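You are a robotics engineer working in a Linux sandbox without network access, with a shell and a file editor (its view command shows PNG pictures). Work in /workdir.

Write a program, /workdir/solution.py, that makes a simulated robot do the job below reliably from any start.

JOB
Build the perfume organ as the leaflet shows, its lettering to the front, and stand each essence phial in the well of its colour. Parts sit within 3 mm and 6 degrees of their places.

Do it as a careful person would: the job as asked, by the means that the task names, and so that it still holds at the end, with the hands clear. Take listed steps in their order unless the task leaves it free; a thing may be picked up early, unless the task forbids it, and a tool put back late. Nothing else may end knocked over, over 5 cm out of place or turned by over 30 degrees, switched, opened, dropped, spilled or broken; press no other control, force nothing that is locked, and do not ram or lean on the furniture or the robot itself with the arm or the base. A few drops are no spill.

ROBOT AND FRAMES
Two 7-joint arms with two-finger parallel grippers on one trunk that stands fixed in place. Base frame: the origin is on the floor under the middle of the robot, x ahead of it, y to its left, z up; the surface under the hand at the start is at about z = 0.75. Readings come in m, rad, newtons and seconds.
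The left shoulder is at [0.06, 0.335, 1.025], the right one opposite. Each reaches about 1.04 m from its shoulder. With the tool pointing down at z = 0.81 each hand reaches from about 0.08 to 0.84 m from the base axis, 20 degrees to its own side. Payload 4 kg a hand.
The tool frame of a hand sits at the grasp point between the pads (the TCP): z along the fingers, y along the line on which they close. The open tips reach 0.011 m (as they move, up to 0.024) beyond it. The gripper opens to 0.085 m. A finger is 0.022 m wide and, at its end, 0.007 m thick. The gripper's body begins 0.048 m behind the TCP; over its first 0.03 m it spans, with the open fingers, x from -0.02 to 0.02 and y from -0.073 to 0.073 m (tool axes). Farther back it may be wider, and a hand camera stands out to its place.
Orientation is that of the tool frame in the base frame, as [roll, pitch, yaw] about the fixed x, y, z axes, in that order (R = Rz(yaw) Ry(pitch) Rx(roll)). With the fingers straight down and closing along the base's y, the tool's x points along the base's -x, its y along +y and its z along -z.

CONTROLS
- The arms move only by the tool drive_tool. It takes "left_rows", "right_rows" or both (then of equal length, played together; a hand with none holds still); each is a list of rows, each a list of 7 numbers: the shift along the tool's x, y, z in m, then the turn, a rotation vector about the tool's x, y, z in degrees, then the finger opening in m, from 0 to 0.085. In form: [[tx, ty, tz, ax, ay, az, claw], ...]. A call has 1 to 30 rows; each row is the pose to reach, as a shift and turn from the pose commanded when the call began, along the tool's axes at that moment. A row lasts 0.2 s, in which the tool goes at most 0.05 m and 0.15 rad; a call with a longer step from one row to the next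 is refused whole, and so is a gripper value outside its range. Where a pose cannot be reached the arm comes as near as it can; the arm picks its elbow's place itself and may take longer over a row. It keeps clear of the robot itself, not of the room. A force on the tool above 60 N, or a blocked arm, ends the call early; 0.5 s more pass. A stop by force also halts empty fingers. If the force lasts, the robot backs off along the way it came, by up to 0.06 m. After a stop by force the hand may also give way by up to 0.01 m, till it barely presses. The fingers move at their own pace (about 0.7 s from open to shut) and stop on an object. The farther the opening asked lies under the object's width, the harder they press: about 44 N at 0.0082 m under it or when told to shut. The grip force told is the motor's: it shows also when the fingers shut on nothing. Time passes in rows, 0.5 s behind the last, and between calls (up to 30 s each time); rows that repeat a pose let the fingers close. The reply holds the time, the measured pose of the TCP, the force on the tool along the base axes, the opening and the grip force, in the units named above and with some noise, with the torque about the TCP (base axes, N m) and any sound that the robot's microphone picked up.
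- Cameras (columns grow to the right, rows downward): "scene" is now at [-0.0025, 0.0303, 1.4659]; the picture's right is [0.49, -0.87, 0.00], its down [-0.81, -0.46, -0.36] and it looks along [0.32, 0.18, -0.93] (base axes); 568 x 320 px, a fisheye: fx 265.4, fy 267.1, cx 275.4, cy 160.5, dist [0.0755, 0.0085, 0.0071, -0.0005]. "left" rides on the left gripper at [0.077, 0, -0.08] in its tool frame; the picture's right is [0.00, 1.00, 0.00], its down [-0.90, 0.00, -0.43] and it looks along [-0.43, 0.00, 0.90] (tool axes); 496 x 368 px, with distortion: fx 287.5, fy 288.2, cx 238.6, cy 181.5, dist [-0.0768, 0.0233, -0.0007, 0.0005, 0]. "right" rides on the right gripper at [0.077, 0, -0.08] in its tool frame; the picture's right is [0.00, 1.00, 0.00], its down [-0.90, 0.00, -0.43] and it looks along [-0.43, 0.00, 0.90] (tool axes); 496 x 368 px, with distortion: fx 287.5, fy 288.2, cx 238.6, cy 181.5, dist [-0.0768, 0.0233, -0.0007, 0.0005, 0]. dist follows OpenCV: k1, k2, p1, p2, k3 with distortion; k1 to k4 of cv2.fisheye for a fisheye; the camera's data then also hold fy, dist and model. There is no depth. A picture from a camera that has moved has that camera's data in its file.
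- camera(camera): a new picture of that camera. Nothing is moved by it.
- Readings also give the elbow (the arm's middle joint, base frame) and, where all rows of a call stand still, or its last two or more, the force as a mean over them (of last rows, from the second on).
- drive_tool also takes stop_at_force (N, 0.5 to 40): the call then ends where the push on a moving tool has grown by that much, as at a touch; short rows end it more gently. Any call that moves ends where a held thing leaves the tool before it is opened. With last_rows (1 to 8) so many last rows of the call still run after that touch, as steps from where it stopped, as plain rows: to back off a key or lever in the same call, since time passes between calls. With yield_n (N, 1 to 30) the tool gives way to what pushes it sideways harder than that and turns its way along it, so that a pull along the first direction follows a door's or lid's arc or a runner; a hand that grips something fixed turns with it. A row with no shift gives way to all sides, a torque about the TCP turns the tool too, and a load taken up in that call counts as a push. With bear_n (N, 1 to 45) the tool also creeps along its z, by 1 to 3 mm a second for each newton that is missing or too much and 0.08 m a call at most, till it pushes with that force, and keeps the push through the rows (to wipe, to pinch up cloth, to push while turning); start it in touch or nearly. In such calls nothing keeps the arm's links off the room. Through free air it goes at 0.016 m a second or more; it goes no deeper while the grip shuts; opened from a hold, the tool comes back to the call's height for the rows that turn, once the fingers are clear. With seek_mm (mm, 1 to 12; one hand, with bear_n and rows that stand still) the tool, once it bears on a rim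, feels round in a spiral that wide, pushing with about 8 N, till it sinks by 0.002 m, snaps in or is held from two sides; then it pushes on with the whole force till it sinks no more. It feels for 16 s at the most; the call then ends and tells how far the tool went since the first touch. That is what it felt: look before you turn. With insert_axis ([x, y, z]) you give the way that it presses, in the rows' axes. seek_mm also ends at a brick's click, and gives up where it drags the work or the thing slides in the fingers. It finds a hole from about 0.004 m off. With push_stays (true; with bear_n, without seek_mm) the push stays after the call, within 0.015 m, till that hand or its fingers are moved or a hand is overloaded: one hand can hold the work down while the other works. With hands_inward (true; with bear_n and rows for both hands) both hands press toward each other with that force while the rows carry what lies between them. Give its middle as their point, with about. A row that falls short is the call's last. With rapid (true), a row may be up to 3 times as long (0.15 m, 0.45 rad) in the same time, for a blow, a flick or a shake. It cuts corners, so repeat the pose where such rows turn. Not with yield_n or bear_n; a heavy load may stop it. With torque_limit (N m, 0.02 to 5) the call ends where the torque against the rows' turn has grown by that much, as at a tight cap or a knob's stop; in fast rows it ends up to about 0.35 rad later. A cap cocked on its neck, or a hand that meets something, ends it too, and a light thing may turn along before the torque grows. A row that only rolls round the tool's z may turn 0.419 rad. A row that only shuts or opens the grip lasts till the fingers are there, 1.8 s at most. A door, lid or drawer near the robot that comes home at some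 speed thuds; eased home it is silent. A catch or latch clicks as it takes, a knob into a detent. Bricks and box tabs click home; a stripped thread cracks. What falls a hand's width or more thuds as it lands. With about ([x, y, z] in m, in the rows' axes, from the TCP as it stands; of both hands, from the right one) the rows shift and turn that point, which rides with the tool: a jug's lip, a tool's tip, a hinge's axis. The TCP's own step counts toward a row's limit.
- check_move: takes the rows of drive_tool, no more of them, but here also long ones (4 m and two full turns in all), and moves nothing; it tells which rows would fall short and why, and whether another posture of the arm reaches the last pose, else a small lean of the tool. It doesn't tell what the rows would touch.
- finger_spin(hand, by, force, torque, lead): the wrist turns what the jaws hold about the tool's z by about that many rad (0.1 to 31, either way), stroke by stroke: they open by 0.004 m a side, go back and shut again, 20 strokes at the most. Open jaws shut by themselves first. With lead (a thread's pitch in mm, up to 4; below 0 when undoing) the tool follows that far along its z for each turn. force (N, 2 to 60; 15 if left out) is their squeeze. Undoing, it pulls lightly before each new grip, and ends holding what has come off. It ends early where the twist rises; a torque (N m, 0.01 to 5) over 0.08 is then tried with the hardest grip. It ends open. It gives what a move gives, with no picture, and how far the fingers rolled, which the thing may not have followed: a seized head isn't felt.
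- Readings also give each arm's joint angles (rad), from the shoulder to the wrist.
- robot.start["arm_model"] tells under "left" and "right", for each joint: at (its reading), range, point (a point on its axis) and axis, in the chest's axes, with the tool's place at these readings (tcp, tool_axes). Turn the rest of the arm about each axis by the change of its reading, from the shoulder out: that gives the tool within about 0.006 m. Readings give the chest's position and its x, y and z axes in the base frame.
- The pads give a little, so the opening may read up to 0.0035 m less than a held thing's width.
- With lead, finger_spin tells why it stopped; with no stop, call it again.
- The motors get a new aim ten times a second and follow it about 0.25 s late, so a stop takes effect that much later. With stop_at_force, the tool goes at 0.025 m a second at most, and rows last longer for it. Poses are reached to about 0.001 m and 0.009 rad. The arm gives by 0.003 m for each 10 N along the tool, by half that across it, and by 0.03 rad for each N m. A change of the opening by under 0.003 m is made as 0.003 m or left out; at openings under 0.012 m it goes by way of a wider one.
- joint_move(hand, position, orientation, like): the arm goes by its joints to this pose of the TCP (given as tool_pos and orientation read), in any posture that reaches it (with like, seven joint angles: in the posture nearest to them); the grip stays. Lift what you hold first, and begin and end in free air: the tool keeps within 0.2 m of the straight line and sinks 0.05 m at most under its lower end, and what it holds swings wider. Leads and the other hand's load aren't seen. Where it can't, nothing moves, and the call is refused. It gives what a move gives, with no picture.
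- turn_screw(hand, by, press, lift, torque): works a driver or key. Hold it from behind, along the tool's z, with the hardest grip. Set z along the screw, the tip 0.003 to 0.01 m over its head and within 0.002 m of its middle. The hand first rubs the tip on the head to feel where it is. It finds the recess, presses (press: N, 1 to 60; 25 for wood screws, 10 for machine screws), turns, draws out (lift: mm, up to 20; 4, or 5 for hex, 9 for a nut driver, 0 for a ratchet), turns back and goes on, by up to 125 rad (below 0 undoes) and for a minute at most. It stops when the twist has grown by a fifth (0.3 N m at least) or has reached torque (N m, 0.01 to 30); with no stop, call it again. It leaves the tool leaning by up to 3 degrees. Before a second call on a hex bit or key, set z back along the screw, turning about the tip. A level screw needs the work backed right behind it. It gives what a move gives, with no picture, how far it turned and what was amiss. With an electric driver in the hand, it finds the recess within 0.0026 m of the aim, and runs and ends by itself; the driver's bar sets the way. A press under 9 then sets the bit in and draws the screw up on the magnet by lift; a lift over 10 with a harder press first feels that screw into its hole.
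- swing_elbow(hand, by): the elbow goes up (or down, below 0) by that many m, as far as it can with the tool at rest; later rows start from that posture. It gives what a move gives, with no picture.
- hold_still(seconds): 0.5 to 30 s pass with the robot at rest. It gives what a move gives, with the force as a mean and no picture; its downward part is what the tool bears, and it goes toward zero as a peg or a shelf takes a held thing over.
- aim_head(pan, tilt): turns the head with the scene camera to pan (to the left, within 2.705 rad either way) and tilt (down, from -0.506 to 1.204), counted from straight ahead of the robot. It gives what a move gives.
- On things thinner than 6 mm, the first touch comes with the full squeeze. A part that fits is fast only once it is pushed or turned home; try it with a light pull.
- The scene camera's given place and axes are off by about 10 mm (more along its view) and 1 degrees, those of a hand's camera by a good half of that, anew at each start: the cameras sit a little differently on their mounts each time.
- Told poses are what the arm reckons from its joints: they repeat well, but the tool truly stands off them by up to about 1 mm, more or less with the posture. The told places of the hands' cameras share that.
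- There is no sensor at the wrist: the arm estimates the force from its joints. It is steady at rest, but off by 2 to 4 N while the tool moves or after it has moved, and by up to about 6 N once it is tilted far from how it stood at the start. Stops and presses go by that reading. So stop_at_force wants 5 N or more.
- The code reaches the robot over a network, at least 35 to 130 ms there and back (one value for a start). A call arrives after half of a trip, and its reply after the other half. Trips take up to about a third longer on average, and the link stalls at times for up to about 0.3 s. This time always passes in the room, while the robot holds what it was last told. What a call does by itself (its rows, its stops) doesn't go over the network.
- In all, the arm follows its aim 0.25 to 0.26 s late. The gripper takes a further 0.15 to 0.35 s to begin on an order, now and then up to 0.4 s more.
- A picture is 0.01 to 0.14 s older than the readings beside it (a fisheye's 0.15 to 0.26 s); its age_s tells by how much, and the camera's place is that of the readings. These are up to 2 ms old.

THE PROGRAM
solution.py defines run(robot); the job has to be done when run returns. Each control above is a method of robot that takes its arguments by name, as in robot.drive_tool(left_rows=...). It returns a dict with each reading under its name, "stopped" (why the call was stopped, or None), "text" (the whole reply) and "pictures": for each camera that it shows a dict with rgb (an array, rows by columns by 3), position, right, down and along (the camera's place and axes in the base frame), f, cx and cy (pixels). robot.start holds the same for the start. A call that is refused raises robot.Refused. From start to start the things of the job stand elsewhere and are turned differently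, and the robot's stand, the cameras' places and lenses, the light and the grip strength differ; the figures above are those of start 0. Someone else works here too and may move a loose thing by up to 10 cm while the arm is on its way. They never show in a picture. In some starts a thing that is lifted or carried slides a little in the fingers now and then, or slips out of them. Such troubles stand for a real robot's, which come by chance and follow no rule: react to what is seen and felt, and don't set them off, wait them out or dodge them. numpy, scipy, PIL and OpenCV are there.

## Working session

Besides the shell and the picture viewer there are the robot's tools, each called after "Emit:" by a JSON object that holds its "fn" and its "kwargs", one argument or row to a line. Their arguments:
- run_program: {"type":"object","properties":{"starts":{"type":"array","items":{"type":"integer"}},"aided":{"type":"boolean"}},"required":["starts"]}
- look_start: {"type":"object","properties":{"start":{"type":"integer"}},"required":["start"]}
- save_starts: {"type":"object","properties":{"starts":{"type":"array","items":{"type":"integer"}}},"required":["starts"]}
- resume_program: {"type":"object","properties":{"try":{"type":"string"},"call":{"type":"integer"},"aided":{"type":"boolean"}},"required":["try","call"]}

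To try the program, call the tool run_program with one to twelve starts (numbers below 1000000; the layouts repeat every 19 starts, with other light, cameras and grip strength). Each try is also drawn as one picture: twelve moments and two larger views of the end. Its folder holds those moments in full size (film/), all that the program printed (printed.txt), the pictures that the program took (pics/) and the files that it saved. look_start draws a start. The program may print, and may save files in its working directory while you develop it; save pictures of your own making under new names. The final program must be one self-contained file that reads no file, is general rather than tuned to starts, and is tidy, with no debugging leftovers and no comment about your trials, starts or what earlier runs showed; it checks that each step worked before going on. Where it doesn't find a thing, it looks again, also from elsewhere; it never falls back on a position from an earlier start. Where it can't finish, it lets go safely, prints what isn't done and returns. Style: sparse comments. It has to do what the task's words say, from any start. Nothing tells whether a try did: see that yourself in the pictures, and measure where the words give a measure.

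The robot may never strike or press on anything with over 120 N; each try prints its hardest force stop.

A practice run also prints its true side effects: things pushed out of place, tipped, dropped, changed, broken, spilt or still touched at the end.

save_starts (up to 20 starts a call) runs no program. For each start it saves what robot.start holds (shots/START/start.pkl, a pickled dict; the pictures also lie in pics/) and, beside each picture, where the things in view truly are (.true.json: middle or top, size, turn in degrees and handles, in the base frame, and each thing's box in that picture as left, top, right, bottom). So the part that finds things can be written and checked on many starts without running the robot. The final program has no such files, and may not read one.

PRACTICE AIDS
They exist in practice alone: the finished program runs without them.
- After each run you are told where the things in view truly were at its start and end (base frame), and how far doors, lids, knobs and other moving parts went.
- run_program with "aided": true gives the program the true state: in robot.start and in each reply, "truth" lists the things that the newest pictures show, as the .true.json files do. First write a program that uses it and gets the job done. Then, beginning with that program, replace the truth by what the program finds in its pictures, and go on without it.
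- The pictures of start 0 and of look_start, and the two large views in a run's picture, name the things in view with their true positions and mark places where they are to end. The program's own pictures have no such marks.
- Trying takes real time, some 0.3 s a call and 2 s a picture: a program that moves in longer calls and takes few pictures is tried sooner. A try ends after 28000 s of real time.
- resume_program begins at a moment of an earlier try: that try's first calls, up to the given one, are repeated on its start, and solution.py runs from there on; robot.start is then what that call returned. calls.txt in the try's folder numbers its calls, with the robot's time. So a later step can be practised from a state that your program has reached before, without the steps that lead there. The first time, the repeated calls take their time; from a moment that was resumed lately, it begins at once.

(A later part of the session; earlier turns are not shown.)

```bash
cd /workdir; ls; ls src dev data; wc -l src/*; cat dev/mk.sh; cat src/a_geom.py src/b_shapes.py
```

```text
data
dev
pics
runs
shots
solution.py
src
start0
v
data:
c19.pkl
c22.pkl
c30.pkl
c39.pkl
c40.pkl
c42.pkl
c44.pkl
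c46.pkl
c47.pkl
c48.pkl
c50.pkl
c51.pkl
c52.pkl
c54.pkl
c56.pkl
s19.pkl
s22.pkl
s30.pkl
s39.pkl
s40.pkl
s42.pkl
s44.pkl
s46.pkl
s47.pkl
s48.pkl
s50.pkl
s51.pkl
s52.pkl
s54.pkl
s56.pkl

dev:
ba.py
base0.py
cal_l11.pkl
cal_l6.pkl
cal_l7.pkl
cal_r11.pkl
cal_r6.pkl
cal_r7.pkl
collect.py
load.py
meas.py
mk.sh
mont.py
ortho.py
t_cal.py
t_scan.py

src:
a_geom.py
b_shapes.py
c_vision.py
d_search.py
e_arm.py
f_hand.py
   86 src/a_geom.py
  228 src/b_shapes.py
  172 src/c_vision.py
  105 src/d_search.py
   89 src/e_arm.py
   84 src/f_hand.py
  764 total
#!/bin/bash
# usage: mk.sh [extra files]  -> solution.py
cd /workdir; cat src/*.py "$@" > solution.py; python3 -c "import ast;ast.parse(open('solution.py').read())"
"""Builds the perfume organ of the leaflet and stands each phial in the well of its colour."""
import collections
import functools
import itertools

import cv2
import numpy as np
from scipy.optimize import linear_sum_assignment
from scipy.spatial.transform import Rotation

MM = 0.001
X, Y, Z = np.eye(3)


# ---------------------------------------------------------------- poses

def pose(p=(0, 0, 0), R=np.eye(3)):
    T = np.eye(4)
    T[:3, :3], T[:3, 3] = R, p
    return T


def turn(axis, degrees):
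    return Rotation.from_rotvec(np.multiply(axis, np.radians(degrees))).as_matrix()


def rotvec(R):
    return Rotation.from_matrix(R[:3, :3]).as_rotvec()


def inverse(T):
    return pose(-T[:3, :3].T @ T[:3, 3], T[:3, :3].T)


def apply(T, points):
    return np.asarray(points) @ T[:3, :3].T + T[:3, 3]


def shifted(T, by):
    return pose(T[:3, 3] + by, T[:3, :3])


def nudged(T, delta):
    """T after a small shift and turn along its own axes."""
    return T @ pose(delta[:3], Rotation.from_rotvec(delta[3:]).as_matrix())


def offset(A, B):
    """The nudge that takes pose A to pose B."""
    D = inverse(A) @ B
    return np.r_[D[:3, 3], rotvec(D)]


def moved(T, delta):
    """T after a small shift and turn along the base axes."""
    return pose(T[:3, 3] + delta[:3], Rotation.from_rotvec(delta[3:]).as_matrix() @ T[:3, :3])


def change(A, B):
    """The move that takes pose A to pose B."""
    return np.r_[B[:3, 3] - A[:3, 3], rotvec(B[:3, :3] @ A[:3, :3].T)]


def yaw_of(T):
    return np.degrees(np.arctan2(T[1, 0], T[0, 0]))


def lean_of(T):
    return np.degrees(np.arccos(np.clip(T[2, 2], -1, 1)))


def level(T):
    return pose(T[:3, 3], turn(Z, yaw_of(T)))


def wrap(degrees):
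    return (degrees + 180) % 360 - 180


def unit(v):
    return v / np.maximum(np.linalg.norm(v, axis=-1, keepdims=True), 1e-12)


def norm(v):
    return np.linalg.norm(v, axis=-1)


# ---------------------------------------------------------------- the kit's parts (given in mm)

FAR = 0.04


class Shape:
    """Solids (for occlusion and clearance), sharp edges and round walls (for fitting)."""

    def __init__(self):
        self.solids = []
        self.edges = np.zeros((0, 9))
        self.drums = []
        self.core, self.tint = np.zeros((0, 3)), None

    def box(self, x0, x1, y0, y1, z0, z1):
        self.solids.append((np.array([x0, y0, z0]) * MM, np.array([x1, y1, z1]) * MM, False))

    def drum(self, r, z0, z1):
        self.solids.append((np.array([-r, -r, z0]) * MM, np.array([r, r, z1]) * MM, True))
        self.drums.append((r * MM, z0 * MM, z1 * MM))

    def paint(self, points, tint):
        """Points at which every line of sight meets about this colour."""
        self.core, self.tint = np.array(points) * MM, tint

    def add_edge(self, points, tangents, brighter):
        rows = np.hstack(np.broadcast_arrays(points * MM, unit(tangents), np.asarray(brighter, float)))
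        self.edges = np.vstack([self.edges, rows])

    def line(self, a, b, brighter=(0, 0, 0), step=4):
        a, b = np.array(a, float), np.array(b, float)
        length = norm(b - a)
        along = np.linspace(2, length - 2, max(4, int(length / step)))
        self.add_edge(a + np.outer(along / length, b - a), b - a, brighter)

    def outline(self, x0, x1, y0, y1, z, inside=0, step=4):
        """A level rectangle; inside is 1 where it is brighter than its surroundings, -1 where darker."""
        self.line((x0, y0, z), (x1, y0, z), inside * Y, step)
        self.line((x0, y1, z), (x1, y1, z), -inside * Y, step)
        self.line((x0, y0, z), (x0, y1, z), inside * X, step)
        self.line((x1, y0, z), (x1, y1, z), -inside * X, step)

    def circle(self, x, y, z, r, inside=0, count=32):
        out = ring(1, count)
        self.add_edge([x, y, z] + r * out, np.cross(Z, out), -inside * out)

    def skin(self):
        """Points over the surfaces of the solids."""
        parts = []
        for lo, hi, is_round in self.solids:
            axes = [np.linspace(a, b, min(int((b - a) / 0.005) + 2, 40)) for a, b in zip(lo, hi)]
            if is_round:
                parts += [ring(hi[0], 16, z) for z in axes[2]] + [ring(hi[0] / 2, 6, hi[2])]
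            else:
                for k in range(3):
                    face = [axis[[0, -1]] if i == k else axis for i, axis in enumerate(axes)]
                    parts.append(np.stack(np.meshgrid(*face), -1).reshape(-1, 3))
        return np.vstack(parts)

    def corners(self):
        return np.array([c for lo, hi, _ in self.solids for c in itertools.product(*zip(lo, hi))])

    def distance(self, points):
        """How near the points come to the solids (below zero: inside), up to a finger's length."""
        lo, hi = self.corners.min(0) - FAR, self.corners.max(0) + FAR
        points = points[((points > lo) & (points < hi)).all(1)]
        least = FAR
        for lo, hi, is_round in self.solids if len(points) else ():
            out = np.maximum(lo - points, points - hi)
            if is_round:
                out = np.c_[norm(points[:, :2]) - hi[0], out[:, 2]]
            least = min(least, (norm(np.maximum(out, 0)) + np.minimum(out.max(1), 0)).min())
        return least

    def contour(self, eye):
        """Edge samples, with the outlines of the round walls as seen from eye."""
        rows = [self.edges]
        for r, z0, z1 in self.drums:
            out = ring(1, 36) @ turn(Z, np.degrees(np.arctan2(eye[1], eye[0])) + 5).T
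            near = out @ eye > r
            rims = r * out + np.outer(np.where(near, z0, z1), Z)
            rows.append(np.c_[rims, np.cross(Z, out), 0 * out])
            if norm(eye[:2]) > 1.5 * r:
                spread = np.arccos(r / norm(eye[:2]))
                for a in np.arctan2(eye[1], eye[0]) + np.array([-spread, spread]):
                    rows.append([[r * np.cos(a), r * np.sin(a), z, 0, 0, 1, 0, 0, 0]
                                 for z in np.linspace(z0 + 1.5 * MM, z1 - 1.5 * MM, 6)])
        return np.vstack(rows)


def ring(r, count, z=0.0):
    a = np.arange(count) * 2 * np.pi / count
    return np.c_[r * np.cos(a), r * np.sin(a), np.full(count, z)]


# Colours as (log red/green, log blue/green, log brightness); a tint also has its tolerances.
BASE_RGB = np.array([118, 88, 72])
DARK_WOOD = (0.27, -0.19, 4.2), (0.1, 0.12, 0.35)
AMBER = (0.33, -0.72, 4.55), (0.13, 0.25, 0.4)
COLOURS = {'yellow': (0.17, -1.1, 4.98), 'green': (-0.53, -0.6, 4.69), 'white': (0.03, -0.02, 5.45),
           'orange': (0.65, -0.62, 4.92), 'red': (0.97, -0.07, 4.61), 'purple': (0.42, 0.67, 4.72),
           'pink': (0.5, 0.2, 5.24), 'blue': (-0.26, 0.61, 4.74), 'brown': (0.33, -0.23, 4.48),
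           'black': (0.03, 0.01, 4.36), 'teal': (-0.86, 0.01, 4.73), 'grey': (0.0, 0.03, 5.04),
           'green tier': (-0.25, -0.19, 4.81), 'pink tier': (0.2, 0.03, 5.35), 'cream tier': (0.04, -0.1, 5.45)}
ROWS = {'green tier': ('brown', 'black', 'teal', 'grey'), 'pink tier': ('red', 'purple', 'pink', 'blue'),
        'cream tier': ('yellow', 'green', 'white', 'orange')}       # from the lowest step up, left to right

SPAN = 112                      # half the distance between the cheeks
BOARD, CHANNEL_TOP, CHANNEL_Y, RING_Y, RING_TOP = 14, 23, 21, -86, 22
STEPS = [(-81, -33, 20), (-33, 14, 52), (14, 61, 84), (61, 81, 160)]     # front, back, height
PIN = 12
WELLS, WELL_FLOOR, TIER_TOP = (-75, -25, 25, 75), 5, 17
CREST_BAR, CREST_TOP = 9, 46
PHIAL_TOP, POT_TOP, STRIPS_TOP = 58, 30, 65


def base_shape():
    s = Shape()
    s.box(-135, 135, -110, 110, 0, BOARD)
    for x in (-SPAN, SPAN):
        for side in (-1, 1):
            s.box(x + side * 7.5 - 2, x + side * 7.5 + 2, CHANNEL_Y - 85.5, CHANNEL_Y + 85.5, BOARD, CHANNEL_TOP)
        s.outline(x - 9.5, x + 9.5, CHANNEL_Y - 85.5, CHANNEL_Y + 85.5, CHANNEL_TOP, 1, 6)
        s.outline(x - 5.5, x + 5.5, CHANNEL_Y - 81.5, CHANNEL_Y + 81.5, CHANNEL_TOP, -1, 6)
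    s.circle(0, RING_Y, RING_TOP, 15.5, 1)
    s.circle(0, RING_Y, RING_TOP, 12.5, -1)
    return s


def cheek_shape():
    s = Shape()
    below = 9
    for front, back, top in STEPS:
        s.box(-5, 5, front, back, 0, top)
        for x in (-5, 5):
            s.line((x, front, top), (x, back, top), step=3)
            s.line((x, front, below), (x, front, top))
        s.line((-5, front, top), (5, front, top))
        s.line((-5, front, below), (5, front, below))
        below = top
    s.line((-5, 81, below), (5, 81, below))
    for x in (-5, 5):
        s.line((x, 81, 9), (x, 81, below), step=8)
    s.paint([(0, y, z) for z in (15, 45, 75, 114, 150) for front, back, top in STEPS if z < top
             for y in range(front + 6, back, 10)], DARK_WOOD)
    return s


def tier_shape():
    s = Shape()
    s.box(-122, 122, -22, 22, 0, TIER_TOP)
    s.outline(-122, 122, -22, 22, TIER_TOP, 0, 6)
    for x in WELLS:
        s.circle(x, 0, TIER_TOP, 13)
    for x in (-SPAN, SPAN):
        s.circle(x, 0, TIER_TOP, 3.3, -1, 12)
    return s


def crest_shape():
    s = Shape()
    s.box(-122, 122, -9, 9, 0, CREST_BAR)
    s.box(-88, 88, -5, 5, CREST_BAR, CREST_TOP)
    s.outline(-122, 122, -9, 9, CREST_BAR)
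    s.outline(-88, 88, -5, 5, CREST_TOP)
    for x in (-SPAN, SPAN):
        s.circle(x, 0, CREST_BAR, 3.3, -1, 16)
    s.paint([(x, 0, 9) for x in (-104, -96, 96, 104)] + [(x, 0, 45) for x in range(-80, 81, 16)], DARK_WOOD)
    return s


def phial_shape():
    s = Shape()
    s.drum(10, 42, PHIAL_TOP - 1)
    s.drum(12.5, 1, 36)
    return s


def pot_shape():
    s = Shape()
    s.drum(12, 0, POT_TOP)
    s.box(-6, 6, -6, 6, POT_TOP, STRIPS_TOP)
    s.paint(np.vstack([ring(8, 8, 9), ring(8, 8, 18)]), AMBER)
    return s


def leaflet_shape():
    s = Shape()
    s.box(-225, 225, 0, 305, -6, 0)
    s.outline(-210, 210, 0, 300, 0, 0, 12)
    for y in (95, 184, 270):
        s.line((-200, y, 0), (200, y, 0), step=12)
    s.outline(109, 193, 13, 81, 0, -1, 3)
    s.paint([(x, y, 0) for x in range(115, 190, 8) for y in (18, 24, 77)], DARK_WOOD)
    return s


def tip_reach(width):
    """How far the finger tips stand beyond the TCP at this opening."""
    return 0.024 - 0.057 + np.sqrt(0.057 ** 2 - (width / 2 - 0.0055) ** 2)


@functools.lru_cache(maxsize=64)
def hand_shape(width):
    s = Shape()
    a, tip = width / 2 / MM, tip_reach(width) / MM
    knuckle = 64 + 0.26 * a
    for side in (-1, 1):
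        for x, y0, y1, z0, z1 in [(11, a, a + 7, tip - 8, tip), (11, a, a + 13, tip - 40, tip - 7),
                                  (15, a, a + 34, tip - 55, tip - 40),
                                  (19, 0.5 * a, (a + 40 + knuckle) / 2, tip - 70, tip - 55),
                                  (19, 0.3 * a, knuckle, -96, tip - 70)]:
            s.box(-x, x, *sorted((side * y0, side * y1)), z0, z1)
    s.box(-20, 20, -42, 42, -100, -48)
    s.box(-40, 40, -40, 40, -260, -98)
    s.box(-56, -30, -18, 18, -122, -80)
    s.box(38, 100, -18, 18, -125, -78)
    s.box(38, 82, -48, 48, -168, -135)
    return s


class Thing:
    def __init__(self, name, kind, shape, T=None):
        self.name, self.kind, self.shape, self.T = name, kind, shape, T
```

```bash
cd /workdir; cat src/c_vision.py src/d_search.py
```

```text
# ---------------------------------------------------------------- pictures and model fitting

MOUNT = pose([0.077, 0, -0.08], turn(Y, -25.48) @ turn(Z, 90))      # a hand camera in its tool's frame


def camera_pose(picture):
    u, _, vt = np.linalg.svd(np.column_stack([picture['right'], picture['down'], picture['along']]))
    return pose(picture['position'], u @ vt)


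def hue(rgb):
    r, g, b = np.moveaxis(np.log(np.asarray(rgb) + 8), -1, 0)
    return np.stack([r - g, b - g, (r + g + b) / 3], -1)


def likeness(rgb, tint):
    return np.exp(-0.5 * (((hue(rgb) - tint[0]) / tint[1]) ** 2).sum(-1))


class Eye:
    """What is known about one hand camera: its true mount and its colour gains."""

    def __init__(self):
        self.fix = np.eye(4)
        self.gain = np.ones(3)


class View:
    def __init__(self, picture, eye, width):
        self.eye, self.told = eye, camera_pose(picture)
        self.tool = self.told @ inverse(MOUNT)
        self.rgb = cv2.GaussianBlur(picture['rgb'].astype(np.float32), (0, 0), 0.6)
        self.focal = np.array([picture['f'], picture['fy']])
        self.centre = np.array([picture['cx'], picture['cy']])
        self.dist = picture['dist']
        self.hand = Thing('hand', 'hand', hand_shape(width), self.tool)

    @property
    def T(self):
        return self.told @ self.eye.fix

    def project(self, points):
        q = apply(inverse(self.T), points)
        depth = np.maximum(q[..., 2], 1e-6)
        x, y = np.clip(q[..., 0] / depth, -2, 2), np.clip(q[..., 1] / depth, -2, 2)
        k1, k2, p1, p2, k3 = self.dist
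        r = x * x + y * y
        bent = np.stack([x * k + 2 * p1 * x * y + p2 * (r + 2 * x * x),
                         y * k + p1 * (r + 2 * y * y) + 2 * p2 * x * y], -1)
        return bent * self.focal + self.centre

    def inside(self, uv, margin=3):
        height, width = self.rgb.shape[:2]
        return ((uv >= margin) & (uv <= [width - 1 - margin, height - 1 - margin])).all(-1)

    def sample(self, uv, image=None):
        uv = np.float32(uv)
        grid = uv.reshape(len(uv), -1, 2)
        out = cv2.remap(self.rgb if image is None else image, grid, None, cv2.INTER_LINEAR,
                        borderMode=cv2.BORDER_REPLICATE)
        return out.reshape(*uv.shape[:-1], -1)

    def free(self):
        """1 where the picture is not taken up by the hand."""
        height, width = self.rgb.shape[:2]
        rays = (np.mgrid[2:width:4, 2:height:4].T.reshape(-1, 2) - self.centre) / self.focal
        rays *= 1 - self.dist[0] * (rays ** 2).sum(1, keepdims=True)
        covered = hidden(self.hand, apply(self.T, 0.3 * np.c_[rays, np.ones(len(rays))]), self.T[:3, 3], 3 * MM)
        return cv2.resize(np.float32(~covered).reshape(height // 4, -1), (width, height))

    def colour(self, points, others=(), own=None):
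        """The median colour at those of the points that it sees, or None."""
        points = points[self.sees(points, others, own)]
        return np.median(self.sample(self.project(points)), 0) * self.eye.gain if len(points) > 2 else None

    def sees(self, points, others=(), own=None):
        ok = self.inside(self.project(points))
        eye = self.T[:3, 3]
        for thing in [self.hand, *others]:
            if thing is not own and thing.T is not None:
                ok &= ~hidden(thing, points, eye, 1.5 * MM)
        if own is not None:
            ok &= ~hidden(own, points, eye, -0.3 * MM)
        return ok


def hidden(thing, points, eye, grow):
    """Which lines of sight from the points to the eye pass through the thing."""
    back = inverse(thing.T)
    start = apply(back, points)
    way = apply(back, eye) - start
    way[abs(way) < 1e-9] = 1e-9
    hit = np.zeros(len(start), bool)
    for lo, hi, is_round in thing.shape.solids:
        a, b = (lo - grow - start) / way, (hi + grow - start) / way
        enter = np.maximum(np.minimum(a, b).max(1), 0)
        leave = np.minimum(np.maximum(a, b).min(1), 0.85)
        through = enter < leave
        if is_round:
            t = np.clip(-(start * way)[:, :2].sum(1) / (way ** 2)[:, :2].sum(1), enter, leave)
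            through &= norm((start + t[:, None] * way)[:, :2]) < hi[0] + grow
        hit |= through
    return hit


class Matches:
    """The picture's edge nearest to each visible edge sample of a thing, within reach pixels."""

    def __init__(self, view, thing, others, reach):
        self.view = view
        rows = thing.shape.contour(apply(inverse(thing.T), view.T[:3, 3]))
        world = apply(thing.T, rows[:, :3])
        R = thing.T[:3, :3]
        uv = view.project(world)
        tangent = view.project(world + MM * rows[:, 3:6] @ R.T) - uv
        keep = view.sees(world, others, thing) & (norm(tangent) > 0.25 * view.focal[0] * MM / norm(world - view.T[:3, 3]))
        rows, world, uv, tangent = rows[keep], world[keep], uv[keep], unit(tangent[keep])
        self.index = np.flatnonzero(keep)
        self.points, self.normal = rows[:, :3], tangent[:, ::-1] * [1, -1]
        self.found, self.weight = uv, np.zeros(len(uv))
        if not len(uv):
            return
        steps = np.arange(-reach - 1, reach + 1.01, 0.5)
        across = uv[:, None] + steps[:, None] * self.normal[:, None]
        profile = sum(view.sample(across + k * tangent[:, None]) for k in (-1, 0, 1)) / 3
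        slope = profile[:, 2:] - profile[:, :-2]
        strength = norm(slope) / np.sqrt(profile.mean((1, 2))[:, None] / 120 + 0.15)
        sign = np.sign(((view.project(world + MM * rows[:, 6:] @ R.T) - uv) * self.normal).sum(1))
        sign[norm(rows[:, 6:]) == 0] = 0
        left, mid, right = strength[:, :-2], strength[:, 1:-1], strength[:, 2:]
        peak = (mid >= left) & (mid > right) & (sign[:, None] * slope[:, 1:-1, 1] >= 0)
        best = np.argmax(peak * np.sqrt(mid) * np.exp(-0.5 * (steps[2:-2] / reach) ** 2), 1)
        at = np.arange(len(uv)), best
        shift = 0.25 * (right[at] - left[at]) / np.maximum(2 * mid[at] - left[at] - right[at], 1e-6)
        self.found = uv + (steps[2:-2][best] + shift * peak[at])[:, None] * self.normal
        self.weight = peak[at] * np.clip((mid[at] - 3) / 9, 0, 1)

    def linearise(self, T):
        """Pixel errors at pose T, the samples' places, and how the errors grow as those move."""
        world = apply(T, self.points)
        uv = self.view.project(world)
        slope = np.stack([((self.view.project(world + 1e-5 * e) - uv) * self.normal).sum(1) for e in (X, Y, Z)], 1)
        return ((uv - self.found) * self.normal).sum(1), world, slope / 1e-5


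# support: the share of the visible edge samples that the pictures confirm
Fit = collections.namedtuple('Fit', 'T support count information')


def jacobian(T, world, slope):
    local = slope @ T[:3, :3]
    return np.hstack([local, np.cross(apply(inverse(T), world), local)])


def fit(thing, views, others, spread, reaches=(5, 3, 2, 2)):
    """Moves thing.T onto its edges; spread says how freely along and about its own axes."""
    start, stiffness = thing.T, np.diag(1 / np.square(spread))
    for reach in reaches:
        matches = [m for m in (Matches(view, thing, others, reach) for view in views) if len(m.points)]
        for scale in (0.5 * reach, 0.3 * reach, 0.2 * reach):
            H, g = stiffness.copy(), stiffness @ offset(start, thing.T)
            for m in matches:
                error, world, slope = m.linearise(thing.T)
                J, w = jacobian(thing.T, world, slope), m.weight / (1 + (error / scale) ** 2)
                H += J.T @ (J * w[:, None])
                g += J.T @ (w * error)
            thing.T = nudged(thing.T, -np.linalg.solve(H, g))
    good = np.concatenate([[]] + [m.weight * (abs(m.linearise(thing.T)[0]) < 0.9) for m in matches])
    return Fit(thing.T, good.sum() / max(len(good), 1), len(good), H)


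# ---------------------------------------------------------------- searching the table

CELL = 0.0025
TABLE = (0.12, 0.92, -0.54, 0.70)       # the region searched: x from, x to, y from, y to


def level_plane(views, z, xs, ys):
    """For each view: where the cells of the level plane z lie in it, and how freely it sees them."""
    grid = np.stack(np.broadcast_arrays(xs[:, None], ys, z), -1)
    coarse = cv2.resize(grid, (len(ys) // 2, len(xs) // 2), interpolation=cv2.INTER_AREA)
    for view in views:
        uv = cv2.resize(np.float32(view.project(coarse)), (len(ys), len(xs)))
        inside = view.inside(uv, 4)
        if inside.any():
            yield view, uv, inside * view.sample(uv, view.free)[..., 0]


def edge_map(views, z, xs, ys):
    """Edge strength and direction (as a doubled angle) on the level plane z, over all views."""
    total, seen = np.zeros((len(xs), len(ys), 2), np.float32), np.full((len(xs), len(ys)), 0.1, np.float32)
    for view, uv, free in level_plane(views, z, xs, ys):
        flat = cv2.GaussianBlur(view.sample(cv2.resize(uv, None, fx=2, fy=2)), (0, 0), 0.7)
        gx, gy = (cv2.Sobel(flat, -1, a, 1 - a, scale=1 / 8) for a in (0, 1))
        xx, yy, xy, light = (cv2.transform(a, np.ones((1, 3))) for a in (gx * gx, gy * gy, gx * gy, flat))
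        edges = cv2.merge([a / (xx + yy + 20 + 0.25 * light) for a in (xx - yy, 2 * xy)])
        total += cv2.resize(edges, (len(ys), len(xs)), interpolation=cv2.INTER_AREA) * free[..., None]
        seen += free
    return cv2.split(total / seen[..., None])


def tint_map(views, z, xs, ys, tint):
    total, seen = np.zeros((len(xs), len(ys)), np.float32), np.full((len(xs), len(ys)), 0.1, np.float32)
    for view, uv, free in level_plane(views, z, xs, ys):
        total += view.sample(uv, np.float32(likeness(view.rgb * view.eye.gain, tint)))[..., 0] * free
        seen += free
    return total / seen


def scan(shape, rest, yaws, views, region=TABLE, count=8):
    """The likeliest poses of a shape that rests like pose rest, shifted and turned on the table."""
    above = rest[:3, 3] + [1e-3, 0, 10]
    rows = shape.contour(apply(inverse(rest), above))
    points, tangents = apply(rest, rows[:, :3]), rows[:, 3:6] @ rest[:3, :3].T
    keep = np.flatnonzero((abs(tangents[:, 2]) < 0.3) & ~hidden(Thing('', '', shape, rest), points, above, -0.3 * MM))
    keep = keep[np.linspace(0, len(keep) - 1, min(len(keep), 90)).astype(int)]
    points, tangents, core = points[keep], tangents[keep], apply(rest, shape.core)
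    pad = int(norm(np.vstack([points, core])[:, :2]).max() / CELL) + 2
    nx, ny = (2 * int((b - a) / CELL / 2) for a, b in (region[:2], region[2:]))
    xs, ys = (start + CELL * np.arange(-pad, n + pad) for start, n in ((region[0], nx), (region[2], ny)))

    def layers(points, make, *more):
        levels = np.round(points[:, 2] / 0.004)
        maps = {k: make(views, points[levels == k, 2].mean(), xs, ys, *more) for k in set(levels)}
        return [maps[k] for k in levels]

    edges, tints = layers(points, edge_map), layers(core, tint_map, shape.tint)
    layer = [e[0] for e in edges] + [e[1] for e in edges] + tints
    best, best_yaw = np.full((nx, ny), -np.inf, np.float32), np.zeros((nx, ny))
    for yaw in yaws:
        cells = np.round(np.vstack([points, points, core]) @ turn(Z, yaw).T / CELL).astype(int) + pad
        doubled = 2 * (np.arctan2(tangents[:, 1], tangents[:, 0]) + np.radians(yaw + 90))
        weights = np.r_[np.cos(doubled) / len(points), np.sin(doubled) / len(points), [0.7 / max(len(core), 1)] * len(core)]
        score = np.zeros((nx, ny), np.float32)
        for (i, j, _), part, weight in zip(cells, layer, weights):
            cv2.scaleAdd(part[i:i + nx, j:j + ny], weight, score, score)
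        best_yaw[score > best] = yaw
        best = np.maximum(best, score)
    peaks = np.argwhere((best == cv2.dilate(best, np.ones((5, 5)))) & (best > 0.08))
    peaks = sorted(peaks, key=lambda at: -best[tuple(at)])[:count]
    return [pose([xs[i + pad], ys[j + pad], 0], turn(Z, best_yaw[i, j])) @ rest for i, j in peaks]


def tinted(thing, views, others):
    """How well the pictures show the thing's tint where it should be."""
    points = apply(thing.T, thing.shape.core)
    others = [other for other in others if other is not thing]
    seen = [likeness(view.sample(uv) * view.eye.gain, thing.shape.tint) for view in views
            for uv in [view.project(points[view.sees(points, others)])] if len(uv)]
    return np.concatenate(seen).mean() if seen else 0.0


def calibrate(eye, base, views):
    """Solves for the camera's true mount from views of the base; returns the base's fitted pose."""
    wobble = np.diag(np.square([0.2 * MM] * 3 + [0.0007] * 3))
    for _ in range(3):
        H = np.diag(1 / np.square([0.008] * 3 + [0.02] * 3 + [0.1, 0.1, 0.1, 0.002, 0.002, 1]))
        g = H @ np.r_[offset(np.eye(4), eye.fix), offset(level(base.T), base.T)]
        for view, seen in views.items():
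            probe = Thing('', '', base.shape, view.T @ seen)
            found = fit(probe, [view], [], [0.01] * 3 + [0.05] * 3, (3, 2))
            views[view] = inverse(view.T) @ found.T
            if found.support < 0.75 or found.count < 80:
                continue
            # How the base seems to move as the mount does, in the base's axes.
            back = inverse(views[view])
            A = np.array([offset(np.eye(4), back @ nudged(np.eye(4), 1e-5 * e) @ views[view]) for e in np.eye(6)]).T / 1e-5
            W = np.linalg.inv(np.linalg.inv(found.information) + A @ wobble @ A.T)
            J = np.hstack([A, -np.eye(6)])
            H += J.T @ W @ J
            g += J.T @ W @ offset(base.T, found.T)
        step = -np.linalg.solve(H, g)
        eye.fix, base.T = nudged(eye.fix, step[:6]), nudged(base.T, step[6:])
    return np.sqrt(np.diag(np.linalg.inv(H)))
```

```bash
cd /workdir; cat src/e_arm.py src/f_hand.py dev/collect.py dev/load.py dev/t_cal.py dev/t_scan.py
```

```text
# ---------------------------------------------------------------- the arms

DOWN = np.diag([-1.0, 1.0, -1.0])
OPEN = 0.085


def aimed(heading, tilt=0.0):
    """Tool axes for a hand whose camera faces this heading; tilt tips the fingers that way."""
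    return turn(Z, heading) @ turn(Y, -tilt) @ DOWN


def watching(point, distance, R):
    """The tool pose with axes R whose camera has the point in the middle of its picture."""
    return pose(point - R @ apply(MOUNT, distance * Z), R)


def between(A, B, lap=0, step=0.04, angle=0.12):
    """Poses from A to B, going lap further times round the vertical."""
    D = B[:3, :3] @ A[:3, :3].T
    twist = np.degrees(np.arctan2(D[1, 0] - D[0, 1], D[0, 0] + D[1, 1])) + 360 * lap
    swing = rotvec(A[:3, :3].T @ turn(Z, -twist) @ B[:3, :3])
    way = B[:3, 3] - A[:3, 3]
    count = max(1, int(np.ceil(max(norm(way) / step, (abs(np.radians(twist)) + norm(swing)) / angle))))
    return [pose(A[:3, 3] + s * way, turn(Z, s * twist) @ A[:3, :3] @ Rotation.from_rotvec(s * swing).as_matrix())
            for s in np.arange(1, count + 1) / count]


class Joints:
    """The arm's chain, to foresee which ways of the tool it can follow."""

    def __init__(self, model, chest, sign):
        self.sign = sign
        self.zero, self.range = np.array(model['at']), np.array(model['range'])
        self.points = apply(chest, model['point'])
        self.axes = unit(np.array(model['axis']) @ chest[:3, :3].T)
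        self.tool = chest @ pose(model['tcp'], Rotation.from_matrix(np.transpose(model['tool_axes'])).as_matrix())

    def chain(self, q):
        turns = Rotation.from_rotvec(self.axes * (q - self.zero)[:, None]).as_matrix()
        T, axes, points = np.eye(4), [], []
        for R, axis, point in zip(turns, self.axes, self.points):
            axes.append(T[:3, :3] @ axis)
            points.append(apply(T, point))
            T = T @ pose(point - R @ point, R)
        return T @ self.tool, np.array(axes), np.array(points)

    def forward(self, q):
        T, axes, points = self.chain(q)
        return T, np.vstack([np.cross(axes, T[:3, 3] - points).T, axes.T])

    def swivel(self, q):
        """By how many degrees the elbow leans outward from its highest place."""
        _, shoulder, _, elbow, _, wrist, _ = self.chain(q)[2]
        side = unit(np.cross(Z, wrist - shoulder))
        up = unit(np.cross(wrist - shoulder, side))
        return np.degrees(np.arctan2(self.sign * side @ (elbow - shoulder), up @ (elbow - shoulder)))

    def posture(self, T, swivel):
        """Joint angles for pose T with the elbow leaning so, or None."""
        x, y, _ = T[:3, 3] - 0.3 * T[:3, 2] - self.points[1]
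        q = np.array([-self.sign * np.arctan2(y, x) - 0.5, 0.6, -0.8, 1.4, 0.4, 1.4, 0.0])
        start = self.forward(q)[0]
        for target in between(start, T, step=0.08, angle=0.3) + [T] * 5:
            F, J = self.forward(q)
            lean = self.swivel(q)
            slope = [(self.swivel(q + 1e-4 * e) - lean) / 1e-4 for e in np.eye(7)[:4]] + [0] * 3
            error = np.r_[change(F, target), np.clip(swivel - lean, -10, 10)]
            J = np.vstack([J, slope])
            q = q + J.T @ np.linalg.solve(J @ J.T + 1e-4 * np.eye(7), error)
        q = np.radians(wrap(np.degrees(q)))
        return q if norm(error[:6]) < 0.002 and self.room(q) > 0.06 else None

    def room(self, q):
        return min((q - self.range[:, 0]).min(), (self.range[:, 1] - q).min())

    def follow(self, q, poses):
        """The last joint angles on this way, and the least room that the joints keep to their ends."""
        q, room = np.array(q), np.inf
        for target in poses:
            for _ in range(3):
                T, J = self.forward(q)
                error = change(T, target)
                q = q + J.T @ np.linalg.solve(J @ J.T + 1e-4 * np.eye(6), error)
            room = min(room, self.room(q))
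            if norm(error[:3]) > 0.002 or room < 0:
                return q, -1.0
        return q, room



class Trouble(Exception):
    """A step did not go as planned."""


class Arm:
    def __init__(self, robot, side):
        self.robot, self.side, self.sign = robot, side, 1 if side == 'left' else -1
        start = robot.start
        chest = pose(start['chest position'], np.transpose(start['chest axes']))
        self.joints = Joints(start['arm_model'][side], chest, self.sign)
        self.eye = Eye()
        self.slant = np.zeros(6)        # how the camera's told pose differs from the tool's readings
        self.note(start)
        self.aim, self.doubt, self.claw = self.told, 0.3, OPEN     # the pose last commanded, as far as known
        self.held, self.grip, self.looks = None, None, 0

    def note(self, reply):
        def read(name):
            return np.array(reply[f'{self.side}_{name}'])
        self.told = pose(read('tool_pos'), Rotation.from_euler('xyz', read('orientation')).as_matrix())
        self.T = moved(self.told, self.slant)
        self.q, self.force, self.width = read('joint angles'), read('contact_force'), float(read('width'))

    def play(self, poses, claw=None, **options):
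        """Drives through the poses; returns why the arm stopped early, if it did."""
        self.claw = self.claw if claw is None else float(np.clip(claw, 0, OPEN))
        for first in range(0, len(poses), 24):
            part = [moved(T, -self.slant) for T in poses[first:first + 24]]
            rows = [[*d[:3], *np.degrees(d[3:]), self.claw] for d in (offset(self.aim, T) for T in part)]
            reply = self.robot.drive_tool(**{f'{self.side}_rows': np.array(rows).tolist()}, **options)
            self.note(reply)
            miss = offset(part[-1], self.told)
            if reply['stopped'] or norm(miss[:3]) > 0.006 or norm(miss[3:]) > 0.04:
                self.aim, self.doubt = self.told, 3.0
                return reply['stopped'] or 'fell short'
            share = self.doubt / (self.doubt + 1) * (norm(self.force) < 6)
            self.aim, self.doubt = nudged(part[-1], share * miss), (1 - share) * self.doubt + 0.003
        return None

    @property
    def goal(self):
        return moved(self.aim, self.slant)

    def line(self, T, claw=None, step=0.04, **options):
        return self.play(between(self.goal, T, step=step), claw, **options)

    def fingers(self, claw):
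        self.play([self.goal], claw)

    def unwind(self, T):
        """Goes to T by the joints, into an easy posture; for free air only."""
        q = self.joints.posture(T, 30)
        if q is None:
            return
        T = moved(T, -self.slant)
        try:
            self.note(self.robot.joint_move(hand=self.side, position=T[:3, 3].tolist(), like=q.tolist(),
                                            orientation=Rotation.from_matrix(T[:3, :3]).as_euler('xyz').tolist()))
        except self.robot.Refused:
            return
        self.aim, self.doubt = self.told, 1.0

    def look(self):
        view = View(self.robot.camera(camera=self.side)['pictures'][self.side], self.eye, self.width)
        self.looks += 1
        self.slant += change(self.T, view.tool) / min(self.looks, 5)
        self.T = view.tool
        return view

    def follow(self, q, corners):
        """A way through the corner poses that the joints can follow, with their last angles."""
        way = []
        for A, B in zip(corners, corners[1:]):
            for lap in (0, 1, -1) if norm(rotvec(inverse(A) @ B)) > 0.1 else (0,):
                part = between(A, B, lap)
                end, room = self.joints.follow(q, part)
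                if room > 0.06:
                    break
            else:
                return None, q
            way, q = way + part, end
        return way, q

import pickle
def run(robot):
    np.set_printoptions(precision=2,suppress=True,linewidth=150)
    arms=[Arm(robot,'right'),Arm(robot,'left')]
    log=[]; sws=[]
    truth={t['name']+str(i):t for i,t in enumerate(robot.start['truth'])}
    def go(arm,T,top=None):
        A=arm.goal
        for h in ([top] if top else [0]):
            c=[A]+([shifted(A,Z*(h-A[2,3]))] if A[2,3]<h-.005 else [])+([shifted(T,Z*(h-T[2,3]))] if T[2,3]<h-.005 else [])+[T]
            way,q=arm.follow(arm.q,c)
            if way is None: return False
        r=arm.play(way)
        if r or abs(q-arm.q).max()>.15: print(arm.side,'go',r,q,arm.q)
        sw=arm.joints.swivel(arm.q); sws.append(int(sw))
        if not 0<sw<65 and T[2,3]>1.03: arm.unwind(T); sws.append('->%d'%arm.joints.swivel(arm.q))
        return True
    def shot(arm,tag):
        t0=arm.told; rep=robot.camera(camera=arm.side); arm.note(robot.hold_still(seconds=.5))
        for i,t in enumerate(rep.get('truth',[])): truth[t['name']+str(round(t['centre'][0],2))]=t
        p=dict(rep['pictures'][arm.side]); p['rgb']=cv2.imencode('.png',p['rgb'])[1]
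        log.append(dict(tag=tag,side=arm.side,pic=p,told=arm.told,told0=t0,q=arm.q,width=arm.width))
    park=lambda a: pose([.42,.56*a.sign,1.12],aimed(180))
    for a in arms: go(a,park(a),1.10)
    b=[t for t in truth.values() if t['name']=='organ base'][0]; c=np.array([*b['centre'][:2],0.78])
    for a in arms:
        for x,y in zip((.42,.54,.42,.54),{'right':(-.28,-.18,-.05,.05),'left':(.48,.38,.25,.15)}[a.side]):
            R=aimed(90*a.sign,-25)
            if not go(a,pose([x,y,1.20]-R@MOUNT[:3,3],R)): print('no survey',x,y)
            shot(a,'survey')
        if go(a,pose([.45,.1+.1*a.sign,1.12],aimed(20*a.sign,15))): shot(a,'ahead')
        for d,tag in ((.38,'high'),(.21,'close')):
            hs=(20,110,190,260) if tag=='high' else (260,190,110,20)
            for h in hs:
                for tilt in ((0,-25,20,35) if tag=='high' else (0,-20,15,30)):
                    T=watching(c,d,aimed(h*a.sign,tilt))
                    if tilt>0 and abs(h-180)<70: continue
                    if tag=='high' and T[2,3]<1.03: T=watching(c,d*(1.04-.70)/(T[2,3]-.70),aimed(h*a.sign,tilt))
                    if go(a,T): shot(a,tag); break
                else: print('no view',a.side,tag,h)
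        go(a,shifted(a.goal,Z*.08)); go(a,park(a),1.06) or go(a,park(a)); print(*sws); sws.clear()
    pickle.dump(dict(log=log,truth=truth),open('survey.pkl','wb'))
import sys,glob,pickle,time,os; sys.path.insert(0,'/workdir/dev')
exec(''.join(open(f).read() for f in sorted(glob.glob('/workdir/src/*.py'))))
from mont import mont
np.set_printoptions(precision=2,suppress=True,linewidth=170)
STARTS=sorted(int(f.split('/s')[-1][:-4]) for f in glob.glob('/workdir/data/s*.pkl'))
def load(k,cal=False):
    d=pickle.load(open(f'/workdir/data/s{k}.pkl','rb')); eyes={'left':Eye(),'right':Eye()}; V=[]
    if cal:
        for s,f in pickle.load(open(f'/workdir/data/c{k}.pkl','rb'))['fix'].items(): eyes[s].fix=f
    for e in d['log']:
        p=dict(e['pic']); p['rgb']=cv2.imdecode(p['rgb'],1); v=View(p,eyes[e['side']],e['width']); v.tag,v.side,v.e=e['tag'],e['side'],e; V.append(v)
    return V,eyes,d['truth']
def bgr(v): return np.uint8(v.rgb[:,:,::-1]).copy()
def overlay(view,things,s=2,im=None):
    im=cv2.resize(bgr(view),None,fx=s,fy=s,interpolation=cv2.INTER_CUBIC) if im is None else im
    for thing in things:
        if thing.T is None: continue
        m=Matches(view,thing,things,2)
        if not len(m.points): continue
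        uv=view.project(apply(thing.T,m.points)); e=m.linearise(thing.T)[0]
        for a,w,r in zip(uv,m.weight,e): cv2.circle(im,tuple(int(x) for x in (a+.5)*s*16-8),14,(0,255,0) if w>.5 and abs(r)<.9 else (0,0,255),-1,cv2.LINE_AA,4)
    return im
WOOD_=np.array([118,88,72.])
def loadn(k):
    V,eyes,tr=load(k,True); c=pickle.load(open(f'/workdir/data/c{k}.pkl','rb'))
    P=np.array([[x,y,14] for x in range(-90,91,10) for y in range(-60,101,10)])*MM
    for s in ('right','left'):
        cs=np.array([c_ for c_ in (v.colour(apply(c['base'][s],P)) for v in V if v.side==s) if c_ is not None]); eyes[s].gain=WOOD_/np.median(cs,0)
    return V,eyes,tr,c
exec(open('dev/load.py').read())
LOOSE=[.01]*3+[.05]*3
def best(shape,v,yaws,reg):
    fits=[fit(Thing('','',shape,T),[v],[],LOOSE) for T in scan(shape,pose([0,0,.759]),yaws,[v],reg,4)]
    return max(fits,key=lambda f:(f.support-.5)*f.count,default=None)
for k in [int(a) for a in sys.argv[1:]] or STARTS:
    V,eyes,tr=load(k); tb=[t for t in tr.values() if t['name']=='organ base'][0]; out={}; sh=base_shape()
    fs=[best(sh,v,range(0,360,2),TABLE) for v in V if v.tag=='survey' and v.side=='right'][2:]
    f0=max([f for f in fs if f],key=lambda f:(f.support-.5)*f.count)
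    for side in ('right','left'):
        base=Thing('base','base',sh,level(f0.T)); seen={}; t0=time.time(); sup=[]
        x,y=f0.T[:2,3]
        for v in [v for v in V if v.side==side and v.tag!='close']:
            f=best(sh,v,yaw_of(f0.T)+np.arange(-4,5,2),(x-.04,x+.04,y-.04,y+.04))
            if f and f.support>.8 and f.count>120: seen[v]=inverse(v.T)@f.T
        sd=calibrate(eyes[side],base,seen); f1=eyes[side].fix; b1=base.T
        for v in [v for v in V if v.side==side and v.tag=='close']: seen[v]=inverse(v.T)@base.T
        sd2=calibrate(eyes[side],base,seen)
        res=np.array([offset(base.T,v.T@s) for v,s in seen.items()])*1000
        print(k,side[0],len(seen),'fix',offset(np.eye(4),eyes[side].fix)*1000,'d12',offset(f1,eyes[side].fix)[:3]*1000,'base',base.T[:3,3]*1000-[*(np.array(tb['centre'][:2])*1000),759],'%.2f'%wrap(yaw_of(base.T)-tb['yaw']),'res',res.std(0)[:3])
        out[side]=base.T
    pickle.dump(dict(fix={s:e.fix for s,e in eyes.items()},base=out),open(f'data/c{k}.pkl','wb'))
print(sd*1000,sd2*1000)
exec(open('dev/load.py').read())
SP=[.01,.01,.006,.1,.1,.05]
for kind,sh,yaws,n,sp,rest in (('cheek',cheek_shape(),range(0,360,2),6,[.01,.01,.003,.005,.02,.05],pose([0,0,.757])),('crest',crest_shape(),range(0,180,2),4,SP,pose([0,0,.757])),('pot',pot_shape(),[0],6,[.01,.01,.006,.001,.001,1e-4],pose([0,0,.753])),('leaflet',leaflet_shape(),range(-150,-30,2),3,[.02,.003,.01,.01,.05,.01],pose([0,0,.753],turn(X,60)))):
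  if kind not in sys.argv[1]: continue
  for k in [int(a) for a in sys.argv[2:]] or STARTS:
        V,eyes,tr,c=loadn(k); views=[v for v in V if v.tag!='close']
        t0=time.time(); C=scan(sh,rest,yaws,views,TABLE,n); t1=time.time()
        F=[fit(Thing('','',sh,T),views,[],sp) for T in C]
        o=[]
        for f in F:
            cen=apply(f.T,[0,0,0])
            m=[t for t in tr.values() if kind in t['name'] and norm(np.array(t['centre'][:2])-cen[:2])<.006]; ti=tinted(Thing('','',sh,f.T),views,[])
            o.append('%s%.2f/%.2f'%('*' if m else '',f.support,ti)+('(%.2f,%.2f,%.0f,%.0f)'%(*cen[:2],cen[2]*1000-759,yaw_of(f.T)) if kind!='cheek' and len(o)<2 else ''))
        print(k,kind,'%.1f'%(t1-t0),*o)
```

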